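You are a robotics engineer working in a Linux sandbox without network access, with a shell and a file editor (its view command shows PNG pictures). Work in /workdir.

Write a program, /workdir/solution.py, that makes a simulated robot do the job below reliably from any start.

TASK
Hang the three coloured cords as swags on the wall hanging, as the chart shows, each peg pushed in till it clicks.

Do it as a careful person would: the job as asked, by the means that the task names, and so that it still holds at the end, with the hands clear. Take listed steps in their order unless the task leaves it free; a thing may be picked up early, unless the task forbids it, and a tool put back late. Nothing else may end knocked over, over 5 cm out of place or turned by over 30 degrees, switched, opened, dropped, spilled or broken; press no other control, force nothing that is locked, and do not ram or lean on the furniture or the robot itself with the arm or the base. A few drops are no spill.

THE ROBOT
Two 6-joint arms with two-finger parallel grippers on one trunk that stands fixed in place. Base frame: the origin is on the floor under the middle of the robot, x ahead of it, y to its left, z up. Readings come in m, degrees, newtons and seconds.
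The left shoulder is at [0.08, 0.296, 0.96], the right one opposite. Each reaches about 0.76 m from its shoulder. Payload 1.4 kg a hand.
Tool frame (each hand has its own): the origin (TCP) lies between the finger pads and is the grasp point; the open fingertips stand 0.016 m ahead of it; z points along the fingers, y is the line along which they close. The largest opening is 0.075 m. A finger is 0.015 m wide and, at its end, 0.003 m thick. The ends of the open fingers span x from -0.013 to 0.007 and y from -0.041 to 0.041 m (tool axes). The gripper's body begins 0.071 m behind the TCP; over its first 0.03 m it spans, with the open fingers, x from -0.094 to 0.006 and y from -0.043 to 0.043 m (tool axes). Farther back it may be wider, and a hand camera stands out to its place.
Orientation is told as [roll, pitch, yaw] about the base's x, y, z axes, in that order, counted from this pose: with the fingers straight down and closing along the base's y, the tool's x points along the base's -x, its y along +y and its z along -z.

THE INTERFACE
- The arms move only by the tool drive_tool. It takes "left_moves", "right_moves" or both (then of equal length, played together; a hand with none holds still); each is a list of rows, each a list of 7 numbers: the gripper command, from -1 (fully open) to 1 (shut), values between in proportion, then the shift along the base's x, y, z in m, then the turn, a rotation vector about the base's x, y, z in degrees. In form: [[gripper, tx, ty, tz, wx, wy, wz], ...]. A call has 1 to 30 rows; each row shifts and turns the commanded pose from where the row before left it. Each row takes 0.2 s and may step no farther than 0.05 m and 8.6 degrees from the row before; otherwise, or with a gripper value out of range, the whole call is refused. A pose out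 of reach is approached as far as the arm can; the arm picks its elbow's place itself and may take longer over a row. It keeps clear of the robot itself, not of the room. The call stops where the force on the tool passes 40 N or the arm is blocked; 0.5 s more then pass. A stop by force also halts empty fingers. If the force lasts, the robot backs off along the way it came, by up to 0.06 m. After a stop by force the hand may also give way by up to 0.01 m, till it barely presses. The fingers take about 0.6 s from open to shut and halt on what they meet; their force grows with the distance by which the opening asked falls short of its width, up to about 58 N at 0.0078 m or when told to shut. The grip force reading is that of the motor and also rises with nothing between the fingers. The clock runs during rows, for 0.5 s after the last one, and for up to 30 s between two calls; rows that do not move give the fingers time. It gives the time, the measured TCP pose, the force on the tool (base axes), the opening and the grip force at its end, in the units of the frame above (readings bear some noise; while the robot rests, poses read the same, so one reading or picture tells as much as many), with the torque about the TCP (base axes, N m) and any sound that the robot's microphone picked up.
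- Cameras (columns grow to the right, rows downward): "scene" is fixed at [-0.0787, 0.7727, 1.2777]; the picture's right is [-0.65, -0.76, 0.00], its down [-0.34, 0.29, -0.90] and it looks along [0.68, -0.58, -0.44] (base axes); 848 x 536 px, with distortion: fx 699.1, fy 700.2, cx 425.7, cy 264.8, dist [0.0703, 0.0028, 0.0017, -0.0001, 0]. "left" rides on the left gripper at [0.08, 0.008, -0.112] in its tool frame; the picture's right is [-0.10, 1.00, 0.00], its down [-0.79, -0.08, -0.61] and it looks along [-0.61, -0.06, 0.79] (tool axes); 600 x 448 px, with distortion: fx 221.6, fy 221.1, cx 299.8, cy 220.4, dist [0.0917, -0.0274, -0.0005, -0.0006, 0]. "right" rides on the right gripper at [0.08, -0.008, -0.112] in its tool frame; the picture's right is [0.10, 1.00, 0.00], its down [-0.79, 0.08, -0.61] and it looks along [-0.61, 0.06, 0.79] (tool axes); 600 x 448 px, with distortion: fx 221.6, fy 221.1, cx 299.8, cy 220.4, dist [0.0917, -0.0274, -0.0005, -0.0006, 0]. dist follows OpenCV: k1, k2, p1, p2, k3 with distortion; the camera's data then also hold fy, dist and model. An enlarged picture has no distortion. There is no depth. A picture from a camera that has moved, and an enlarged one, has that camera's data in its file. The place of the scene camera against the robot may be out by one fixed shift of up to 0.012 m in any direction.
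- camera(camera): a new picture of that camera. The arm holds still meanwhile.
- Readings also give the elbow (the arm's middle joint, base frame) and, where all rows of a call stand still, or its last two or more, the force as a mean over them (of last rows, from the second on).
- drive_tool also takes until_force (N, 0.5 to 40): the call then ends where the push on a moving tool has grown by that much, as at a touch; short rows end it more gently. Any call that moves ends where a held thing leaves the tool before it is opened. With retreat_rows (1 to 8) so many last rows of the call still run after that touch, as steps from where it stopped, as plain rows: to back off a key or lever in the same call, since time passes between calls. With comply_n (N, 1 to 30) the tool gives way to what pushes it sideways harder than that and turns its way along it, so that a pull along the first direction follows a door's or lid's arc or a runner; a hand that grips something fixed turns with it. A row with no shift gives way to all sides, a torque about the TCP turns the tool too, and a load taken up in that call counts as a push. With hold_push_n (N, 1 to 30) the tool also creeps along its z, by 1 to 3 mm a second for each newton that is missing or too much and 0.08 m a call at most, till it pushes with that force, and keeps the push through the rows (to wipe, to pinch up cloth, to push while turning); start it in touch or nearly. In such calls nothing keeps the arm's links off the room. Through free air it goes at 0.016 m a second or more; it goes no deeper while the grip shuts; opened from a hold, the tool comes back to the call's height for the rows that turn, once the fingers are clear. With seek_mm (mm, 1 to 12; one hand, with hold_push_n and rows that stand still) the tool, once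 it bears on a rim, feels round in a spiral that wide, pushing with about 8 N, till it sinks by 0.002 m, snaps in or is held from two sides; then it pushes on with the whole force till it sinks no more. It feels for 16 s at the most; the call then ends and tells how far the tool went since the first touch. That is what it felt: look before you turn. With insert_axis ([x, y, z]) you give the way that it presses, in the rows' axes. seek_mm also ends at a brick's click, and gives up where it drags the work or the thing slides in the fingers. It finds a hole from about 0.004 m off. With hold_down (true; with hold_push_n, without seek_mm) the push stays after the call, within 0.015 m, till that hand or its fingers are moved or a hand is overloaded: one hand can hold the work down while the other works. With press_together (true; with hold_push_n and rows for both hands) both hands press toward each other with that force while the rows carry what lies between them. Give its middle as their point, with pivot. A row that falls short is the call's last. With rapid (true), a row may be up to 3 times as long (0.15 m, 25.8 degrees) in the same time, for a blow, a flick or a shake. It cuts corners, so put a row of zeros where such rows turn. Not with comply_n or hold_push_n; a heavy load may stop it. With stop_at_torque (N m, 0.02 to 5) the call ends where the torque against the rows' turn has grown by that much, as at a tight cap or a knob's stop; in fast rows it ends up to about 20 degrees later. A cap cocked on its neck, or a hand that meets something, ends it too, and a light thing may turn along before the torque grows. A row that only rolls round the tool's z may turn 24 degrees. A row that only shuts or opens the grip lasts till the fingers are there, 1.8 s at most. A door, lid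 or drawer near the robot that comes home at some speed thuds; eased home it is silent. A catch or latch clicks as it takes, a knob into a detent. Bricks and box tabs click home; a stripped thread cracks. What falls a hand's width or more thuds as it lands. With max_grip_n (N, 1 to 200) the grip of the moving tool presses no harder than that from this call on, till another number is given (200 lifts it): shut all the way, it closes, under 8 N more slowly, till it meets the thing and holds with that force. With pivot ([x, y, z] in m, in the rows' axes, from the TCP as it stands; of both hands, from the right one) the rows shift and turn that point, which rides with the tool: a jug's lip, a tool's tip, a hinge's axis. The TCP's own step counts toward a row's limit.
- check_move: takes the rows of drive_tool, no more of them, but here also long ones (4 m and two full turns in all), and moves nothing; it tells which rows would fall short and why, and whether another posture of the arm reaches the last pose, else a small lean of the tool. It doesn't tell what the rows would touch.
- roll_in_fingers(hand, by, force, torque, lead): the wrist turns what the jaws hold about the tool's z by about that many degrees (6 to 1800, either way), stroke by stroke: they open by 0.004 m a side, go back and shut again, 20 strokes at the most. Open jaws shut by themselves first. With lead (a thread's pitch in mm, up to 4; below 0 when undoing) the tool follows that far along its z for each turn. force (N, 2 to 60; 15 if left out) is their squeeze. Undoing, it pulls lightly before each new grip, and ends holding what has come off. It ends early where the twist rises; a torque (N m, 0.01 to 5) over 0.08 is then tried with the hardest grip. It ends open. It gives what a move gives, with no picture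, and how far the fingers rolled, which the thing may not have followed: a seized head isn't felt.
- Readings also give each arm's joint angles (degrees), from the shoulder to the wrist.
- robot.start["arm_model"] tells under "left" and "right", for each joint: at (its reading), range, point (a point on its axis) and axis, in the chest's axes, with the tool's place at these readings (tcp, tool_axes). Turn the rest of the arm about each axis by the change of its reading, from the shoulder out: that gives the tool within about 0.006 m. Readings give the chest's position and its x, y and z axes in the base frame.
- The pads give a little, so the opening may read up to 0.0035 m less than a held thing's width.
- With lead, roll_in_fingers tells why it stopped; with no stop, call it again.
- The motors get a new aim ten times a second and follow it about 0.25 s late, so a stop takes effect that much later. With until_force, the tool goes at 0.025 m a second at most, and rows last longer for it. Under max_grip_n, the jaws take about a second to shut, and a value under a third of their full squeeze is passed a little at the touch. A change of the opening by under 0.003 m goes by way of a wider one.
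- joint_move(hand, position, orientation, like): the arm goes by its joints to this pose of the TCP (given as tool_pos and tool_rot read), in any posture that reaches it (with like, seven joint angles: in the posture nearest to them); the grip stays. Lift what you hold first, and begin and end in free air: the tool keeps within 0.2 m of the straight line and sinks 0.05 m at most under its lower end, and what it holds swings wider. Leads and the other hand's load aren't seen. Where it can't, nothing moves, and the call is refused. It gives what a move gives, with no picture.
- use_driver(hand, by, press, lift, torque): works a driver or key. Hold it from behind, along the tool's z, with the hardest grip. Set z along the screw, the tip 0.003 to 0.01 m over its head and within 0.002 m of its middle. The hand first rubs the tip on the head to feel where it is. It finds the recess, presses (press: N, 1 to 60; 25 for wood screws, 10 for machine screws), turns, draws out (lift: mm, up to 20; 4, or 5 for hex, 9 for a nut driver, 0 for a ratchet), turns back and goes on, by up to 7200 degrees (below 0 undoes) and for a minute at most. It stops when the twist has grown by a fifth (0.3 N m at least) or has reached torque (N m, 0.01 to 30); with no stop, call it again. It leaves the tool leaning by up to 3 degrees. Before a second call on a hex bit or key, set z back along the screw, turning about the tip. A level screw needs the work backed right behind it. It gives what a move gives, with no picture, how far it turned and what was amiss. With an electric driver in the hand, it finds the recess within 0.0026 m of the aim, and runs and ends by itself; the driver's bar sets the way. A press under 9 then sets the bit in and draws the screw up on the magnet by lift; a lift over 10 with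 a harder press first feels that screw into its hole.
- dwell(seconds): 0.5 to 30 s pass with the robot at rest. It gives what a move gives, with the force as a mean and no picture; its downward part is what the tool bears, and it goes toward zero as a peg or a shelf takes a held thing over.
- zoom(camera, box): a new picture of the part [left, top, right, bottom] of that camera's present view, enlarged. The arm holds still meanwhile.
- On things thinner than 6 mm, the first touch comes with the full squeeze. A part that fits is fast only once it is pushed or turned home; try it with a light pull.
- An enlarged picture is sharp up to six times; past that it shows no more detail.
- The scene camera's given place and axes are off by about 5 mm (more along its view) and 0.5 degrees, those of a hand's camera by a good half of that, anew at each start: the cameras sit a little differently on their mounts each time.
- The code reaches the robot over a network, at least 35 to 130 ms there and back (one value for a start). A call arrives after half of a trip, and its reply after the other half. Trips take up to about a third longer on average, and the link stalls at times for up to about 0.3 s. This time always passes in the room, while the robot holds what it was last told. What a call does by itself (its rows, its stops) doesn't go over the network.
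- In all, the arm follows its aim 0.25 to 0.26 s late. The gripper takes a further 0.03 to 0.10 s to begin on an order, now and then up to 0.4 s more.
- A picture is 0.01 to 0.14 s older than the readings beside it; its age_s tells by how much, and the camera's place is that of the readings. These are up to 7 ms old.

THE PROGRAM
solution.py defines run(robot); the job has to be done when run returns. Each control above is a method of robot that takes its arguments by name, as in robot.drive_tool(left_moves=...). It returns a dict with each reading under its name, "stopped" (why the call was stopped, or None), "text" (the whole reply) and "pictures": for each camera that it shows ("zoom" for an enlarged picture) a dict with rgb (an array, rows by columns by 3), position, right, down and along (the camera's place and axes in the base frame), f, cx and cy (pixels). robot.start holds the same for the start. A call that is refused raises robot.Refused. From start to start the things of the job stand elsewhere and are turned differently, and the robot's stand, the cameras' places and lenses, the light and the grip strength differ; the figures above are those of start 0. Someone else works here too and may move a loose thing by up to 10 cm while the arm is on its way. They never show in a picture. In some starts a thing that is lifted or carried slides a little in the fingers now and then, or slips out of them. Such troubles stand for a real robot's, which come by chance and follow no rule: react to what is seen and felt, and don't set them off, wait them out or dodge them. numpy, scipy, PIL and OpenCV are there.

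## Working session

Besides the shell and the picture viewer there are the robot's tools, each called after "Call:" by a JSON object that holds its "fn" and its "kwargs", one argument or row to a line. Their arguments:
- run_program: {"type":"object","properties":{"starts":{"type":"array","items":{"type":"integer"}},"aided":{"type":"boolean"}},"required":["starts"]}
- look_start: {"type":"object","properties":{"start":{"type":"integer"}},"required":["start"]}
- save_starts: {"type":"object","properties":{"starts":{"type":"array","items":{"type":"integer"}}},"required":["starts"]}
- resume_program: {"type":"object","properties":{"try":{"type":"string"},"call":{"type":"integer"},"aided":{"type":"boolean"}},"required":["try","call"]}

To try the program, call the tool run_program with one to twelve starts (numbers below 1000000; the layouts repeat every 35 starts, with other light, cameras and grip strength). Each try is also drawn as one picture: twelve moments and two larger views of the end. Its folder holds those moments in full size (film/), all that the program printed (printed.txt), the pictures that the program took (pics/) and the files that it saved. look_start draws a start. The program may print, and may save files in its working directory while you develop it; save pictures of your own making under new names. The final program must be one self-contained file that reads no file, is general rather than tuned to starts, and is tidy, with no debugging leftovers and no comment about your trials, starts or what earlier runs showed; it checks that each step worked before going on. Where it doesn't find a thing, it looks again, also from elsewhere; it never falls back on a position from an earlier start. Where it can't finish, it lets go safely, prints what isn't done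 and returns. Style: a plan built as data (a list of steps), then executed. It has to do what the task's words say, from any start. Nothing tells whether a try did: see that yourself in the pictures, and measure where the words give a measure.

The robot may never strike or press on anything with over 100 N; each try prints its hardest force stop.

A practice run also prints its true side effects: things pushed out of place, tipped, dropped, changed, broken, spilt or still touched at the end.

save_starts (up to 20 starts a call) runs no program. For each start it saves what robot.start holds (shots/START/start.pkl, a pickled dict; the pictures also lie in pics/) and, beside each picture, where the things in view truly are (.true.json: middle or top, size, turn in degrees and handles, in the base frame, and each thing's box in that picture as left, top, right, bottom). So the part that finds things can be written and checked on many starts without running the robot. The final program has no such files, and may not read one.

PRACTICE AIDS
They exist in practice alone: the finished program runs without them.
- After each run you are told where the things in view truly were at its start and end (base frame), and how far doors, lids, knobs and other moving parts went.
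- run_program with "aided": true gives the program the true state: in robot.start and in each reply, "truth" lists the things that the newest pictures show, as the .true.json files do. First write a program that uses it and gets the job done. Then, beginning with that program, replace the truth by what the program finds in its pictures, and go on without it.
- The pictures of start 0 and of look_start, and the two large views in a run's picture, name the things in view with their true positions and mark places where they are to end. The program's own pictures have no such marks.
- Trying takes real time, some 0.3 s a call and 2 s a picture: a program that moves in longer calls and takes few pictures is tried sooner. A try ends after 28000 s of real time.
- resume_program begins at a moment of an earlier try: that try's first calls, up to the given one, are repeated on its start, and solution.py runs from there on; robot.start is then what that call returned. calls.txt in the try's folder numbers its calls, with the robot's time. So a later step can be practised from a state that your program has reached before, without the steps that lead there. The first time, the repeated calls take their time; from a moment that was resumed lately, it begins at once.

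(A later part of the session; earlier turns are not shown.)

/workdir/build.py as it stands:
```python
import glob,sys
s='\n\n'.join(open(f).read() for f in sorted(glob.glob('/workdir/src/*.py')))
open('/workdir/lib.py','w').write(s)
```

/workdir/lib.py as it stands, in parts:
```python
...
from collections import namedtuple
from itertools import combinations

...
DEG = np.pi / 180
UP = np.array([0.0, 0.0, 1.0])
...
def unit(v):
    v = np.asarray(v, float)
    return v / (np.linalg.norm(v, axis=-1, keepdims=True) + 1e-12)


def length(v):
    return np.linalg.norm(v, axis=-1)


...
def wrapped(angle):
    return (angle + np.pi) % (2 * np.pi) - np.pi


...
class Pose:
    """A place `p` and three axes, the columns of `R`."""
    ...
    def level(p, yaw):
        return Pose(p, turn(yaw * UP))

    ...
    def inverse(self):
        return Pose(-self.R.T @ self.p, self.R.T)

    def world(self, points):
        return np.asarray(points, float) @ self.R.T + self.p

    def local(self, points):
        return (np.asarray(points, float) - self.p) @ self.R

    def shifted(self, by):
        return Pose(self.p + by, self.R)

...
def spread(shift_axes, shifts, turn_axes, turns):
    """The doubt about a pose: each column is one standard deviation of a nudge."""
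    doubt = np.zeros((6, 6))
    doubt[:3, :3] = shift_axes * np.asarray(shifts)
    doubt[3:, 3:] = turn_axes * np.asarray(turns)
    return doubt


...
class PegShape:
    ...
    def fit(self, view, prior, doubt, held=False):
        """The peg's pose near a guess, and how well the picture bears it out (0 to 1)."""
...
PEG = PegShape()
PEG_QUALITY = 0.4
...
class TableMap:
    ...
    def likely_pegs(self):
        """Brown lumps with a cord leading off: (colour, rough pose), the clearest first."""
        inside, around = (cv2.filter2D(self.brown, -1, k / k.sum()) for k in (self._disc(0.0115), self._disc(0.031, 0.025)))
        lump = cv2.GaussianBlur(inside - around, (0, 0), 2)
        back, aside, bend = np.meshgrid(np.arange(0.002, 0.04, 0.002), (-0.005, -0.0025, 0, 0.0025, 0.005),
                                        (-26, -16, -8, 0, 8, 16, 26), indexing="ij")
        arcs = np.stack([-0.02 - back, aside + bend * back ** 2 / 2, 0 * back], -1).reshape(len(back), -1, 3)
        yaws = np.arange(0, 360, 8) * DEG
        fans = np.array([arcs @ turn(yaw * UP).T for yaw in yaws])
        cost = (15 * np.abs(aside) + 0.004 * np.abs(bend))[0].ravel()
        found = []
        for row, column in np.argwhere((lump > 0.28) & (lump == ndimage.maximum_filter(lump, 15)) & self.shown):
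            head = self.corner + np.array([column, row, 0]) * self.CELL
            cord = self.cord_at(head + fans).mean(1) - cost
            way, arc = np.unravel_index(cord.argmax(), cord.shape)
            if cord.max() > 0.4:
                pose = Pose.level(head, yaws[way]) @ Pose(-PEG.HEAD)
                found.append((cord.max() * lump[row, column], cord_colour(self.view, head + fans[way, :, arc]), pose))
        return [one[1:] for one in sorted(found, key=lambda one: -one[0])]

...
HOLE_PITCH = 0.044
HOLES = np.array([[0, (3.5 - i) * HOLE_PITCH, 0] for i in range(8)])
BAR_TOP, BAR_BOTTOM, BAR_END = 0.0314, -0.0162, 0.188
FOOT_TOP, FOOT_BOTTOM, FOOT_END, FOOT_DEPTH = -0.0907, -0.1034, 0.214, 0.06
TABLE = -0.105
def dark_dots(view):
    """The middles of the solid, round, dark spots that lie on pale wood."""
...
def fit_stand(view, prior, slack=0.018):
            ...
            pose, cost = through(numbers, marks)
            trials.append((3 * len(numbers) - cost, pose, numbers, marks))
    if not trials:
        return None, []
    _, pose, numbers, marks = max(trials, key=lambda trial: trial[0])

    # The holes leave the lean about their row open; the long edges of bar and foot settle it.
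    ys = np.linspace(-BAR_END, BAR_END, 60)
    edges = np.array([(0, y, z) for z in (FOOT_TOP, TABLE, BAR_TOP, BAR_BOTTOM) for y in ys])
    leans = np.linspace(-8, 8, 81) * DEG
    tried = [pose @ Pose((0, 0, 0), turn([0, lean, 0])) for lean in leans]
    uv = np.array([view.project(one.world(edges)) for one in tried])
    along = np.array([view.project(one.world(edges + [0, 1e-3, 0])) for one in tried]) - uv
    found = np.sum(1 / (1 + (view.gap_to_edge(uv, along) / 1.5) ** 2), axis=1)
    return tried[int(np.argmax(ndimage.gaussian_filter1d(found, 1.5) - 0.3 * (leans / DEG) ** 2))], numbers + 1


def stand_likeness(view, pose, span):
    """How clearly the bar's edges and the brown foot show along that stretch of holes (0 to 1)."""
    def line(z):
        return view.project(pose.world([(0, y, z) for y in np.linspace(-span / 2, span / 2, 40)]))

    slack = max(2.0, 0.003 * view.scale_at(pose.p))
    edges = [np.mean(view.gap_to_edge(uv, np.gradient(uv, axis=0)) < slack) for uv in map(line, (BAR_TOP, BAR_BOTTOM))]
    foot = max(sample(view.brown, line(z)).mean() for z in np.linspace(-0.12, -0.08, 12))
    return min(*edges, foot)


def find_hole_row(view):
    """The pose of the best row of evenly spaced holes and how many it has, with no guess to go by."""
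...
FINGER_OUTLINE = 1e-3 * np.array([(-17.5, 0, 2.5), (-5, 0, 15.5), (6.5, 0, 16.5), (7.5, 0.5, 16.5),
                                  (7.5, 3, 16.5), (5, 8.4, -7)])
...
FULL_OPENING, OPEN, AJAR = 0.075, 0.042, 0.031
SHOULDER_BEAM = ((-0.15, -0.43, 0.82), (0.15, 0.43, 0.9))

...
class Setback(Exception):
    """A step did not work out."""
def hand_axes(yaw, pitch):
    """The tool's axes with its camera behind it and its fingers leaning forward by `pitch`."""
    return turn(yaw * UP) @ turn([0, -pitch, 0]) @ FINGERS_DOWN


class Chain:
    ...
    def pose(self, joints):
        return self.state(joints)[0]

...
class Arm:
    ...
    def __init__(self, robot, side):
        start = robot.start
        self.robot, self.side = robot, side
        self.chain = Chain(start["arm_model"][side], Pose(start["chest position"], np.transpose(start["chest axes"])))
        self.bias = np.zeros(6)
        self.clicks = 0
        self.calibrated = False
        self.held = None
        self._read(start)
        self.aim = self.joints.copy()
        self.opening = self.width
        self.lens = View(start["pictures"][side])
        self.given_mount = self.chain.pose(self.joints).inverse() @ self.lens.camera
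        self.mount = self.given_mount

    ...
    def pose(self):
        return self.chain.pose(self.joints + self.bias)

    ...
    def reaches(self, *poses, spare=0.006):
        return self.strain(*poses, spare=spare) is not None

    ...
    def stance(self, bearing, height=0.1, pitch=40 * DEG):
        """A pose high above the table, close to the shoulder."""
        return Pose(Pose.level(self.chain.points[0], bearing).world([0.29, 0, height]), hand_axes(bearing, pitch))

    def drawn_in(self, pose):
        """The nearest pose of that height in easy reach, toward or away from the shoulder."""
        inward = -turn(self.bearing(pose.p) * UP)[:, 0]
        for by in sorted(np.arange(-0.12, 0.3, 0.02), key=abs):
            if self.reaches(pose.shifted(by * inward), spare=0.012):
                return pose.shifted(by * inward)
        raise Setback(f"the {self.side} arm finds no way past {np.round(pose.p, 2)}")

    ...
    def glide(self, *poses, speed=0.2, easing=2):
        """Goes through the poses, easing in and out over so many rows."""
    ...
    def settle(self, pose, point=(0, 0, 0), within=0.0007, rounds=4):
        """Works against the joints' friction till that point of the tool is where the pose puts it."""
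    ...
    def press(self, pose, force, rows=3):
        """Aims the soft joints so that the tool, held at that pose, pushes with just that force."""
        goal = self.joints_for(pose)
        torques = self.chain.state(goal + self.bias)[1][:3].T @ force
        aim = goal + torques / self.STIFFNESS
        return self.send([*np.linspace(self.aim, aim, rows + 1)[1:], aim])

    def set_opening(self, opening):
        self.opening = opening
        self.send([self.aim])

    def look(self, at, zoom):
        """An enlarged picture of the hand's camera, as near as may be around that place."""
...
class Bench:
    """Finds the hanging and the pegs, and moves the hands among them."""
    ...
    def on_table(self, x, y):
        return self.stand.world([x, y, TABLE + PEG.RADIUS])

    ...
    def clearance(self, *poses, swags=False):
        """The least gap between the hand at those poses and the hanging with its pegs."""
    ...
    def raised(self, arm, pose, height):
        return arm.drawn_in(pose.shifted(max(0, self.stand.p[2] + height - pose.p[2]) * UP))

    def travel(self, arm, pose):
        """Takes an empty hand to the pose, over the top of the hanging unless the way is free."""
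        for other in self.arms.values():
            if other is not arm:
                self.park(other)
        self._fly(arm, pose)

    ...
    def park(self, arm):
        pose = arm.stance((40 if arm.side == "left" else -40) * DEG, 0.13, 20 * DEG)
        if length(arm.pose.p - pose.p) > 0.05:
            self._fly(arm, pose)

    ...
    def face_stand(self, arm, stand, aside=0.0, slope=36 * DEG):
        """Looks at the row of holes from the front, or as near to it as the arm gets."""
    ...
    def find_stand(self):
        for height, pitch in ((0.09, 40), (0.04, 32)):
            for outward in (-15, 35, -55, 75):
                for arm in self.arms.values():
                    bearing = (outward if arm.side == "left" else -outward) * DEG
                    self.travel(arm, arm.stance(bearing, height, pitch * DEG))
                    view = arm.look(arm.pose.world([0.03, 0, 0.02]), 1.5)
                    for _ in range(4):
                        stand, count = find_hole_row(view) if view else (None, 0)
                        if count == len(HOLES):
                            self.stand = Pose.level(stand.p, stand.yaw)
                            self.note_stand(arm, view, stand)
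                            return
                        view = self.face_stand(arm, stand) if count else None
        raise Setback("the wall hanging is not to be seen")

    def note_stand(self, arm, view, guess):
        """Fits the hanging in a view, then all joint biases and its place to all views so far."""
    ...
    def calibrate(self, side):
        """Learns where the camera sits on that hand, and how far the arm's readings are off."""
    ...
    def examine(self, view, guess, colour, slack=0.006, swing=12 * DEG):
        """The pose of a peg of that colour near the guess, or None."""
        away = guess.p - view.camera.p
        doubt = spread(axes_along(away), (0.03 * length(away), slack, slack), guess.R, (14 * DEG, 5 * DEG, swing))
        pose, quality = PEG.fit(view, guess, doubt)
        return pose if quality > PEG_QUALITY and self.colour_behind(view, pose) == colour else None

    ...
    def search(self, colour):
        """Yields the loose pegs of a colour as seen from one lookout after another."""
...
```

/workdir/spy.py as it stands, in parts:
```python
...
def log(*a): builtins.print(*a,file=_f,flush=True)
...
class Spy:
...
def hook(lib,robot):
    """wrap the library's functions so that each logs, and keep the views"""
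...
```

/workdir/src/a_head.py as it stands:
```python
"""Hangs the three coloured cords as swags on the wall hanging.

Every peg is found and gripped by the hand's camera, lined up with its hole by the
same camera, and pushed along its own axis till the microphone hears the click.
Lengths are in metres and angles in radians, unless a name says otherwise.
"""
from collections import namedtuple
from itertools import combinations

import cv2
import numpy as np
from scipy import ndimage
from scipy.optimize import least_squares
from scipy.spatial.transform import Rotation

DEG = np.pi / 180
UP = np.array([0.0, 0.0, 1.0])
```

```bash
cd /workdir && python3 - <<'E'
import re
def sub(f,a,b):
    s=open(f).read(); assert s.count(a)==1,(f,a,s.count(a)); open(f,'w').write(s.replace(a,b))
sub('src/g_arm.py','SHOULDER_BEAM = ((-0.15, -0.43, 0.82), (0.15, 0.43, 0.9))','SHOULDER_BEAM = ((-0.15, -0.405, 0.77), (0.185, 0.405, 0.845))')
sub('src/e_stand.py','for z in (FOOT_TOP, TABLE, BAR_TOP, BAR_BOTTOM)','for z in (FOOT_TOP, FOOT_BOTTOM, BAR_TOP, BAR_BOTTOM)')
sub('src/e_stand.py','''def stand_likeness(''','''def find_hole(view, guess):
    """The pose of the empty hole nearest to the guess, or None. Its neighbours give its distance."""
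    eye, rays = guess.local(view.camera.p), view.rays(dark_dots(view)) @ guess.R
    marks = eye - rays * eye[0] / rays[:, :1]
    if not len(marks) or length(marks).min() > 0.4 * HOLE_PITCH:
        return None
    mark = marks[length(marks).argmin()]
    scales = [HOLE_PITCH / abs(y) for _, y, z in marks - mark if abs(abs(y) - HOLE_PITCH) < 0.005 and abs(z) < 0.004]
    return guess @ Pose(eye + (mark - eye) * np.mean(scales or 1))


def stand_likeness(''')
sub('src/h_bench.py','''        for height, pitch in ((0.09, 40), (0.04, 32)):
            for outward in (-15, 35, -55, 75):
                for arm in self.arms.values():
                    bearing = (outward if arm.side == "left" else -outward) * DEG
                    self.travel(arm, arm.stance(bearing, height, pitch * DEG))
                    view = arm.look(arm.pose.world([0.03, 0, 0.02]), 1.5)
                    for _ in range(4):
                        stand, count = find_hole_row(view) if view else (None, 0)
                        if count == len(HOLES):
                            self.stand = Pose.level(stand.p, stand.yaw)
                            self.note_stand(arm, view, stand)
                            return
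                        view = self.face_stand(arm, stand) if count else None
''','''        for outward, arm, pitch in product((-15, 30, -50, 5, 65, -30), self.arms.values(), (38, 12)):
            self.travel(arm, arm.stance(arm.outward * outward * DEG, 0.09, pitch * DEG))
            view = arm.look(arm.pose.world([0.03, 0, 0.02]), 1.4)
            for _ in range(4):
                stand, count = find_hole_row(view) if view else (None, 0)
                if count == len(HOLES):
                    self.stand = Pose.level(stand.p, stand.yaw)
                    self.note_stand(arm, view, stand)
                    return
                view = self.face_stand(arm, stand) if count else None
''')
sub('src/h_bench.py','arm.stance((40 if arm.side == "left" else -40) * DEG, 0.13, 20 * DEG)','arm.stance(arm.outward * 40 * DEG, 0.13, 20 * DEG)')
sub('src/g_arm.py','''        self.robot, self.side = robot, side
''','''        self.robot, self.side = robot, side
        self.outward = 1 if side == "left" else -1
''')
sub('src/a_head.py','import combinations','import combinations, product')
sub('src/h_bench.py','''        found = []
        for guess in [guess''','''        found = []
        for hue, guess in likely[:4]:
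            self.hints.setdefault(hue, guess.p)
        for guess in [guess''')
E
cat > sub.py <<'E'
def sub(f,a,b):
    f='/workdir/src/'+f+'.py' if '/' not in f and not f.endswith('.py') else f
    s=open(f).read(); assert s.count(a)==1,(f,a,s.count(a)); open(f,'w').write(s.replace(a,b))
E
cat > src/i_job.py <<'E'
# ---------------------------------------------------------------- handling

Cord = namedtuple("Cord", "colour holes length")
CHART = (Cord("orange", (1, 4), 0.2), Cord("green", (5, 8), 0.2), Cord("yellow", (2, 7), 0.3))

HOVER = 0.055 * UP
WORKING_PITCHES = np.array([40, 44, 47]) * DEG
FINGER_FRONT = 1e-3 * np.array([(-5, 0, 15.5), (-27, 0, -7.5)])


def note(*_):
    pass


def grip_on(peg, pitch, about=0.0):
    """The tool's pose with its pads beside a lying peg's head and its fingertips just over the table."""
    axes = hand_axes(peg.yaw + about, pitch)
    place = Pose.level(peg.p, peg.yaw).world([-0.0085, 0, 0]) - axes @ [0, 0, 0.008]
    place[2] = peg.p[2] - PEG.RADIUS + 0.0015 - (FINGER_OUTLINE @ axes[2]).min()
    return Pose(place, axes)


def bringing(held, goal):
    """The tool's pose that puts the held peg's middle and axis at the goal's, with the jaws level."""
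    along = held.R[:, 0]
    up = unit(np.cross(along, [0, 1, 0]))
    up *= -np.sign(up[2])
    return goal @ Pose(held.p, np.column_stack([along, np.cross(up, along), up])).inverse()


def presenting(held, hole, depth, lower=0.0):
    """The tool's pose with the held peg's tip so deep in the hole."""
    return bringing(held, hole @ Pose([depth - PEG.TIP, 0, -lower]))


def usual_hold(pitch=WORKING_PITCHES[0]):
    return grip_on(Pose((0, 0, 0)), pitch).inverse()


class Job:
    """The steps of the work. Each raises Setback where it finds that it has not worked."""
    HOME = PEG.TIP - PEG.SHOULDER

    def __init__(self, robot):
        self.bench = Bench(robot)

    # ---- choosing

    def workers(self):
        return [arm for arm in self.bench.arms.values() if arm.calibrated]

    def free_holes(self, cord):
        return [number for number in cord.holes if number not in self.bench.seated]

    def tail_place(self, cord, first):
        """Where the cord's other peg is to lie while the first goes into that hole."""
        side = np.sign(2 * first - sum(cord.holes))
        x, y, yaw = (np.interp(cord.length, (0.2, 0.3), ends) for ends in ((-0.08, -0.105), (0.08, 0.19), (50, 55)))
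        return Pose.level(self.bench.on_table(x, HOLES[first - 1, 1] + side * y), self.bench.stand.yaw + side * yaw * DEG)

    def effort(self, arm, tool):
        """How awkward it is to come down to that pose over the table; infinite where it can't be done."""
        strain = arm.strain(tool, tool.shifted(HOVER))
        gap = self.bench.clearance(*(tool.shifted(up * HOVER) for up in np.linspace(0, 3, 10)))
        if strain is None or gap < 0.003:
            return np.inf
        return strain ** 4 + 20 * max(0, 0.03 - gap) + 0.5 * (not arm.reaches(tool, spare=0.015))

    def hole_effort(self, arm, cord, number):
        """How awkward it is to serve that hole next, and the cord's other hole after it."""
        strain = arm.strain(*(presenting(usual_hold(), self.bench.hole(number), depth) for depth in (-0.04, 0.03)))
        if strain is None:
            return np.inf
        if len(self.free_holes(cord)) == 1:
            return strain ** 4
        tail, other = self.tail_place(cord, number), self.bench.hole(sum(cord.holes) - number)
        grips = [grip_on(Pose.level(tail.p, tail.yaw + off * DEG), WORKING_PITCHES[0]) for off in (-25, 0, 25)]
        return strain ** 4 + min((np.mean([min(3, self.effort(one, grip)) for grip in grips]) for one in self.workers()
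                                  if one.reaches(presenting(usual_hold(), other, 0.03))), default=np.inf)

    # ---- taking a peg

    def take_peg(self, cord):
        """Grips a loose peg of the cord from behind. Returns the arm and the hole that it is for."""
        efforts = {(arm, number): self.hole_effort(arm, cord, number)
                   for arm in self.workers() for number in self.free_holes(cord)}
        note("efforts", [(a.side, n, round(e, 2)) for (a, n), e in efforts.items()])
        for sightings in self.bench.search(cord.colour):
            ways = [(later + self.effort(arm, grip_on(seen.pose, pitch)) + 3 * pitch, arm, number, seen.pose, pitch)
                    for ((arm, number), later), seen, pitch in product(efforts.items(), sightings, WORKING_PITCHES)
                    if np.isfinite(later)]
            effort, arm, number, peg, pitch = min(ways, key=lambda way: way[0])
            note("way", effort, arm.side, number, peg.p, peg.yaw / DEG, pitch / DEG)
            if np.isfinite(effort):
                self.grip(arm, cord, peg, pitch)
                return arm, number
            raise Setback("no way to grip")
        raise Setback(f"no loose {cord.colour} peg is to be seen")

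    def grip(self, arm, cord, peg, pitch, about=0.0):
        """Comes down on the peg, looking at it again on the way, and shuts the fingers on its head."""
        bench = self.bench
        arm.opening = OPEN
        bench.travel(arm, grip_on(peg, pitch, about).shifted(HOVER))
        peg = bench.examine(arm.look(peg.p, 3), Pose.level(peg.p, peg.yaw), cord.colour, 0.008, 6 * DEG)
        if peg is None:
            raise Setback(f"the {cord.colour} peg is no longer where it was seen")
        for _ in range(2):
            tool = grip_on(peg, pitch, about)
            arm.glide(tool.shifted((arm.pose.p - tool.p)[2] * 0.6 * UP), tool.shifted(0.001 * UP), speed=0.08)
            arm.settle(tool, within=0.001, rounds=2)
            seen = bench.examine(arm.look(peg.p, 5), peg, cord.colour, 0.003, 5 * DEG)
            note("grip miss", tool.local(arm.pose.p), seen and grip_on(seen, pitch, about).p - arm.pose.p, arm.force / 1000)
            peg = seen or peg
            if length(grip_on(peg, pitch, about).p - arm.pose.p) < 0.004:
                break
        arm.set_opening(0.0)
        note("width", arm.width)
        if abs(arm.width - 2 * PEG.RADIUS) > 0.0035:
            raise Setback(f"the fingers did not get the {cord.colour} peg")
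        arm.held = arm.pose.inverse() @ peg
        arm.held.p[1] = 0
        arm.glide(arm.pose.shifted(0.04 * UP), speed=0.08)
        self.check_hold(arm)

    def check_hold(self, arm):
        """Looks how the peg sits in the fingers."""
        guess = arm.pose @ arm.held
        view = arm.look(guess.p, 6)
        for wider in (1, 2.5):
            doubt = spread(guess.R, (0.004 * wider, 0.0015, 0.003 * wider), guess.R, np.array([3, 6, 2]) * wider * DEG)
            peg, quality = PEG.fit(view, guess, doubt, held=True)
            if quality > PEG_QUALITY:
                arm.held = arm.pose.inverse() @ peg
                note("hold", arm.held.p, arm.held.R[:, 0], arm.width)
                return
        raise Setback("the peg does not show between the fingers")

    # ---- carrying

    def carry_cord(self, arm, cord, number):
        """Lifts the cord clear, takes it round the hanging's end and lays its other peg ready."""
        stand, hole = self.bench.stand, self.bench.hole(number)
        tail = stand.inverse() @ self.tail_place(cord, number)
        peg = stand.inverse() @ arm.pose @ arm.held
        hangs = np.array([0.055, 0, cord.length + 0.032])
        touch = tail.world([PEG.TIP, 0, 0]) + hangs
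        high = touch[2] + 0.04
        past = np.sign(peg.p[1]) * max(abs(peg.p[1]), FOOT_END + 0.06) if peg.p[0] > -0.02 else peg.p[1]
        way = [Pose.level([peg.p[0], past, high], peg.yaw / 2), Pose([touch[0], past, high]),
               Pose(touch + 0.03 * tail.R[:, 0] * [0, 1, 0] + 0.04 * UP)]
        way = [arm.drawn_in(bringing(arm.held, stand @ one)) for one in way]
        arm.glide(self.bench.raised(arm, arm.pose, 0.06), way[0], speed=0.1, easing=5)
        arm.glide(*way[1:], speed=0.1, easing=6)
        way = [Pose(touch), Pose(touch - 0.085 * tail.R[:, 0] - 0.095 * UP)]
        arm.glide(*(bringing(arm.held, stand @ one) for one in way), presenting(arm.held, hole, -0.016, 0.012),
                  speed=0.07, easing=3)
        self.bench.hints[cord.colour] = stand.world(tail.p)

    def carry_end(self, arm, number):
        """Lifts the second peg over the swags to its hole."""
        hole, peg = self.bench.hole(number), arm.pose @ arm.held
        lifted = Pose.level([*peg.p[:2], hole.p[2]], peg.yaw + wrapped(hole.yaw - peg.yaw) / 2)
        arm.glide(bringing(arm.held, lifted), presenting(arm.held, hole, -0.035), presenting(arm.held, hole, -0.016, 0.012),
                  speed=0.1)

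    # ---- pushing in

    def line_up(self, arm, number):
        """Holds the peg just under its hole, where the camera sees both. Returns the hole's pose."""
        hole, seen = self.bench.hole(number), None
        for lower in (0.012, 0.019, 0.012, 0.026, 0.012):
            lower = 0.012 if seen else lower
            tool = presenting(arm.held, hole, -0.012, lower)
            arm.glide(tool, speed=0.06)
            arm.settle(tool, within=0.001, rounds=1)
            self.check_hold(arm)
            seen = find_hole(arm.look(hole.p, 3), hole)
            note("hole", seen and hole.local(seen.p))
            hole = seen or hole
            if seen and abs(hole.local((arm.pose @ arm.held).world([PEG.TIP, 0, 0]))[1]) < 0.002:
                break
        if seen is None:
            raise Setback(f"hole {number} is not to be seen")
        return hole

    def push(self, arm, hole):
        """Feeds the pin into the hole and pushes ever harder. Returns whether it clicked."""
        clicks, tip = arm.clicks, arm.held.world([PEG.TIP, 0, 0])

        def depth():
            return hole.local(arm.pose.world(tip))[0]

        arm.glide(presenting(arm.held, hole, -0.008), speed=0.05)
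        arm.settle(presenting(arm.held, hole, -0.004), tip)
        note("before", hole.local(arm.pose.world(tip)), arm.force / 1000)
        for goal in (0.001, 0.005):
            arm.settle(presenting(arm.held, hole, goal), tip, rounds=1)
            note("feed", hole.local(arm.pose.world(tip)), arm.force / 1000)
        for force in (2, 4, 6, 8, 10, 12, 15):
            stopped = arm.press(presenting(arm.held, hole, depth() + 0.002), force * hole.R[:, 0])
            note("push", force, hole.local(arm.pose.world(tip)), arm.force / 1000)
            if stopped or arm.clicks > clicks or (force >= 6 and depth() < 0.006):
                break
        arm.press(presenting(arm.held, hole, min(depth(), self.HOME)), np.zeros(3))
        note("relaxed", hole.local(arm.pose.world(tip)), arm.force / 1000)
        return arm.clicks > clicks

    def seat(self, arm, cord, number):
        for aside, above in ((0, 0), (0, 0), (0, 0.002), (0, -0.002), (0.002, 0), (-0.002, 0)):
            hole = self.line_up(arm, number)
            if arm.held.local(FINGER_FRONT)[:, 0].max() > PEG.SHOULDER:
                raise Setback("the peg sits too deep in the fingers")
            if self.push(arm, hole @ Pose([0, aside, above])):
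                self.bench.seated[number] = cord.colour
                self.let_go(arm, -0.03 * hole.R[:, 0])
                return
            arm.glide(presenting(arm.held, hole, -0.016), speed=0.04)
        raise Setback(f"the {cord.colour} peg does not click into hole {number}")

    def let_go(self, arm, back=0.0):
        arm.held = None
        arm.set_opening(AJAR)
        arm.glide(arm.pose.shifted(back + HOVER), speed=0.1)

    def hang_end(self, cord):
        arm, number = self.take_peg(cord)
        if len(self.free_holes(cord)) == 2:
            self.carry_cord(arm, cord, number)
        else:
            self.carry_end(arm, number)
        self.seat(arm, cord, number)
E
cat > solution.py <<'E'
import sys; sys.path.insert(0,'/workdir')
import lib, traceback
from lib import *
from spy import *
def run(robot):
    robot=Spy(robot); hook(lib,robot); j=Job(robot); b=j.bench
    try:
        b.find_stand(); b.calibrate('left'); b.calibrate('right')
        for c in CHART:
            for _ in range(2):
                log('=====',c.colour); j.hang_end(c)
    except Exception: log(traceback.format_exc())
    b.face_stand(b.arms['left'],b.stand)
E
python3 build.py
```

```text
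(no output)
```

Call:
{"fn": "run_program", "kwargs": {
  "starts": [9,20],
  "aided": true
}}

```text
start 9: the program ran to its end; ended at 292 s after 202 calls; force stops 0; side effects: swag yellow b is still touched; picture: runs/011_start9/film.png
truly, at the start (base frame, m): orange swag cord middle [0.546, 0.223, 0.725]; orange cord peg middle [0.627, 0.238, 0.73], turned -110.0 degrees; orange cord peg middle [0.597, 0.159, 0.73], turned -110.0 degrees; green swag cord middle [0.551, -0.282, 0.725]; green cord peg middle [0.625, -0.246, 0.73], turned -96.0 degrees; green cord peg middle [0.616, -0.329, 0.73], turned -96.0 degrees; yellow swag cord middle [0.336, -0.426, 0.724]; yellow cord peg middle [0.37, -0.32, 0.73], turned -55.0 degrees; yellow cord peg middle [0.448, -0.432, 0.73], turned -55.0 degrees
truly, at the end (base frame, m): orange swag cord middle [0.394, 0.05, 0.813]; orange cord peg middle [0.457, 0.114, 0.825], turned -90.0 degrees; orange cord peg middle [0.457, -0.018, 0.825], turned -90.0 degrees; green swag cord middle [0.393, -0.131, 0.813]; green cord peg middle [0.457, -0.062, 0.825], turned -90.0 degrees; green cord peg middle [0.456, -0.194, 0.825], turned -90.0 degrees; yellow swag cord middle [0.24, -0.457, 0.922]; yellow cord peg middle [0.246, -0.441, 0.752], turned 33.0 degrees; yellow cord peg middle [0.286, -0.497, 1.044], turned -131.0 degrees; brown kit mailer left inner wall middle [0.455, -0.643, 0.721], turned to 0.0 degrees (shut 90.0, open 0.0); brown kit mailer left front ear middle [0.373, -0.716, 0.721], turned to -0.0 degrees (shut 90.0, open 0.0); bead tin middle [0.535, -0.56, 0.73], turned -90.0 degrees; brown kit mailer left wall top middle [0.455, -0.675, 0.721], turned to 0.0 degrees (shut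 90.0, open 0.0); brown kit mailer left outer wall middle [0.455, -0.707, 0.721], turned to -0.0 degrees (shut 90.0, open 0.0)
truly, parts that move: brown kit mailer left inner wall turns from 90 (shut) to 0 (open) degrees: 0 at the start, 0 to 0 on the way, 0 at the end; brown kit mailer left wall top turns from 90 (shut) to 0 (open) degrees: 0 at the start, 0 to 0 on the way, 0 at the end; brown kit mailer left outer wall turns from 90 (shut) to 0 (open) degrees: -0 at the start, -0 to -0 on the way, -0 at the end; brown kit mailer left front ear turns from 90 (shut) to 0 (open) degrees: -0 at the start, -0 to -0 on the way, -0 at the end; brown kit mailer left back ear turns from 90 (shut) to 0 (open) degrees: 0 at the start, 0 to 0 on the way, 0 at the end; brown kit mailer left lid wing turns from 90 (shut) to 0 (open) degrees: 0 at the start, 0 to 0 on the way, 0 at the end

start 20: the program ran to its end; ended at 226 s after 165 calls; force stops 0; side effects: swag green a is still touched; picture: runs/011_start20/film.png
truly, at the start (base frame, m): orange swag cord middle [0.521, 0.467, 0.725]; orange cord peg middle [0.583, 0.521, 0.73], turned -80.0 degrees; orange cord peg middle [0.597, 0.438, 0.73], turned -80.0 degrees; green swag cord middle [0.572, -0.197, 0.725]; green cord peg middle [0.614, -0.127, 0.73], turned -62.0 degrees; green cord peg middle [0.654, -0.201, 0.73], turned -62.0 degrees; yellow swag cord middle [0.421, -0.209, 0.724]; yellow cord peg middle [0.513, -0.146, 0.73], turned -93.0 degrees; yellow cord peg middle [0.505, -0.282, 0.73], turned -93.0 degrees; brown kit mailer left front ear middle [0.423, -0.516, 0.721], turned to -0.0 degrees (shut 90.0, open 0.0); brown kit mailer left inner wall middle [0.505,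 -0.443, 0.721], turned to 0.0 degrees (shut 90.0, open 0.0); brown kit mailer left wall top middle [0.505, -0.475, 0.721], turned to 0.0 degrees (shut 90.0, open 0.0); brown kit mailer left outer wall middle [0.505, -0.507, 0.721], turned to -0.0 degrees (shut 90.0, open 0.0); brown kit mailer front wall middle [0.422, -0.63, 0.721], turned to 0.0 degrees (shut 90.0, open 0.0); bead tin middle [0.585, -0.36, 0.73], turned -90.0 degrees; brown kit mailer middle [0.505, -0.63, 0.721], turned -90.0 degrees
truly, at the end (base frame, m): orange swag cord middle [0.443, 0.243, 0.825]; orange cord peg middle [0.507, 0.182, 0.825], turned 90.0 degrees; orange cord peg middle [0.506, 0.314, 0.825], turned -90.0 degrees; green swag cord middle [0.261, -0.439, 0.964]; green cord peg middle [0.306, -0.475, 1.041], turned -127.0 degrees; green cord peg middle [0.255, -0.449, 0.839], turned 86.0 degrees; yellow swag cord middle [0.421, -0.209, 0.724]; yellow cord peg middle [0.513, -0.146, 0.73], turned -93.0 degrees; yellow cord peg middle [0.505, -0.282, 0.73], turned -93.0 degrees; brown kit mailer left front ear middle [0.423, -0.516, 0.721], turned to -0.0 degrees (shut 90.0, open 0.0); brown kit mailer front wall middle [0.422, -0.63, 0.721], turned to 0.0 degrees (shut 90.0, open 0.0); brown kit mailer left wall top middle [0.505, -0.475, 0.721], turned to 0.0 degrees (shut 90.0, open 0.0); brown kit mailer left inner wall middle [0.505, -0.443, 0.721], turned to 0.0 degrees (shut 90.0, open 0.0); brown kit mailer left outer wall middle [0.505, -0.507, 0.721], turned to -0.0 degrees (shut 90.0, open 0.0); brown kit mailer middle [0.505, -0.63, 0.721], turned -90.0 degrees; brown kit mailer left back ear middle [0.587, -0.516, 0.721], turned to 0.0 degrees (shut 90.0, open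 0.0)
truly, parts that move: brown kit mailer left front ear turns from 90 (shut) to 0 (open) degrees: -0 at the start, -0 to -0 on the way, -0 at the end; brown kit mailer left inner wall turns from 90 (shut) to 0 (open) degrees: 0 at the start, 0 to 0 on the way, 0 at the end; brown kit mailer left wall top turns from 90 (shut) to 0 (open) degrees: 0 at the start, 0 to 0 on the way, 0 at the end; brown kit mailer left outer wall turns from 90 (shut) to 0 (open) degrees: -0 at the start, -0 to -0 on the way, -0 at the end; brown kit mailer front wall turns from 90 (shut) to 0 (open) degrees: 0 at the start, 0 to 0 on the way, 0 at the end; brown kit mailer right front ear turns from 90 (shut) to 0 (open) degrees: -0 at the start, -0 to -0 on the way, -0 at the end; brown kit mailer left back ear turns from 90 (shut) to 0 (open) degrees: 0 at the start, 0 to 0 on the way, 0 at the end; brown kit mailer left lid wing turns from 90 (shut) to 0 (open) degrees: 0 at the start, 0 to 0 on the way, 0 at the end
```

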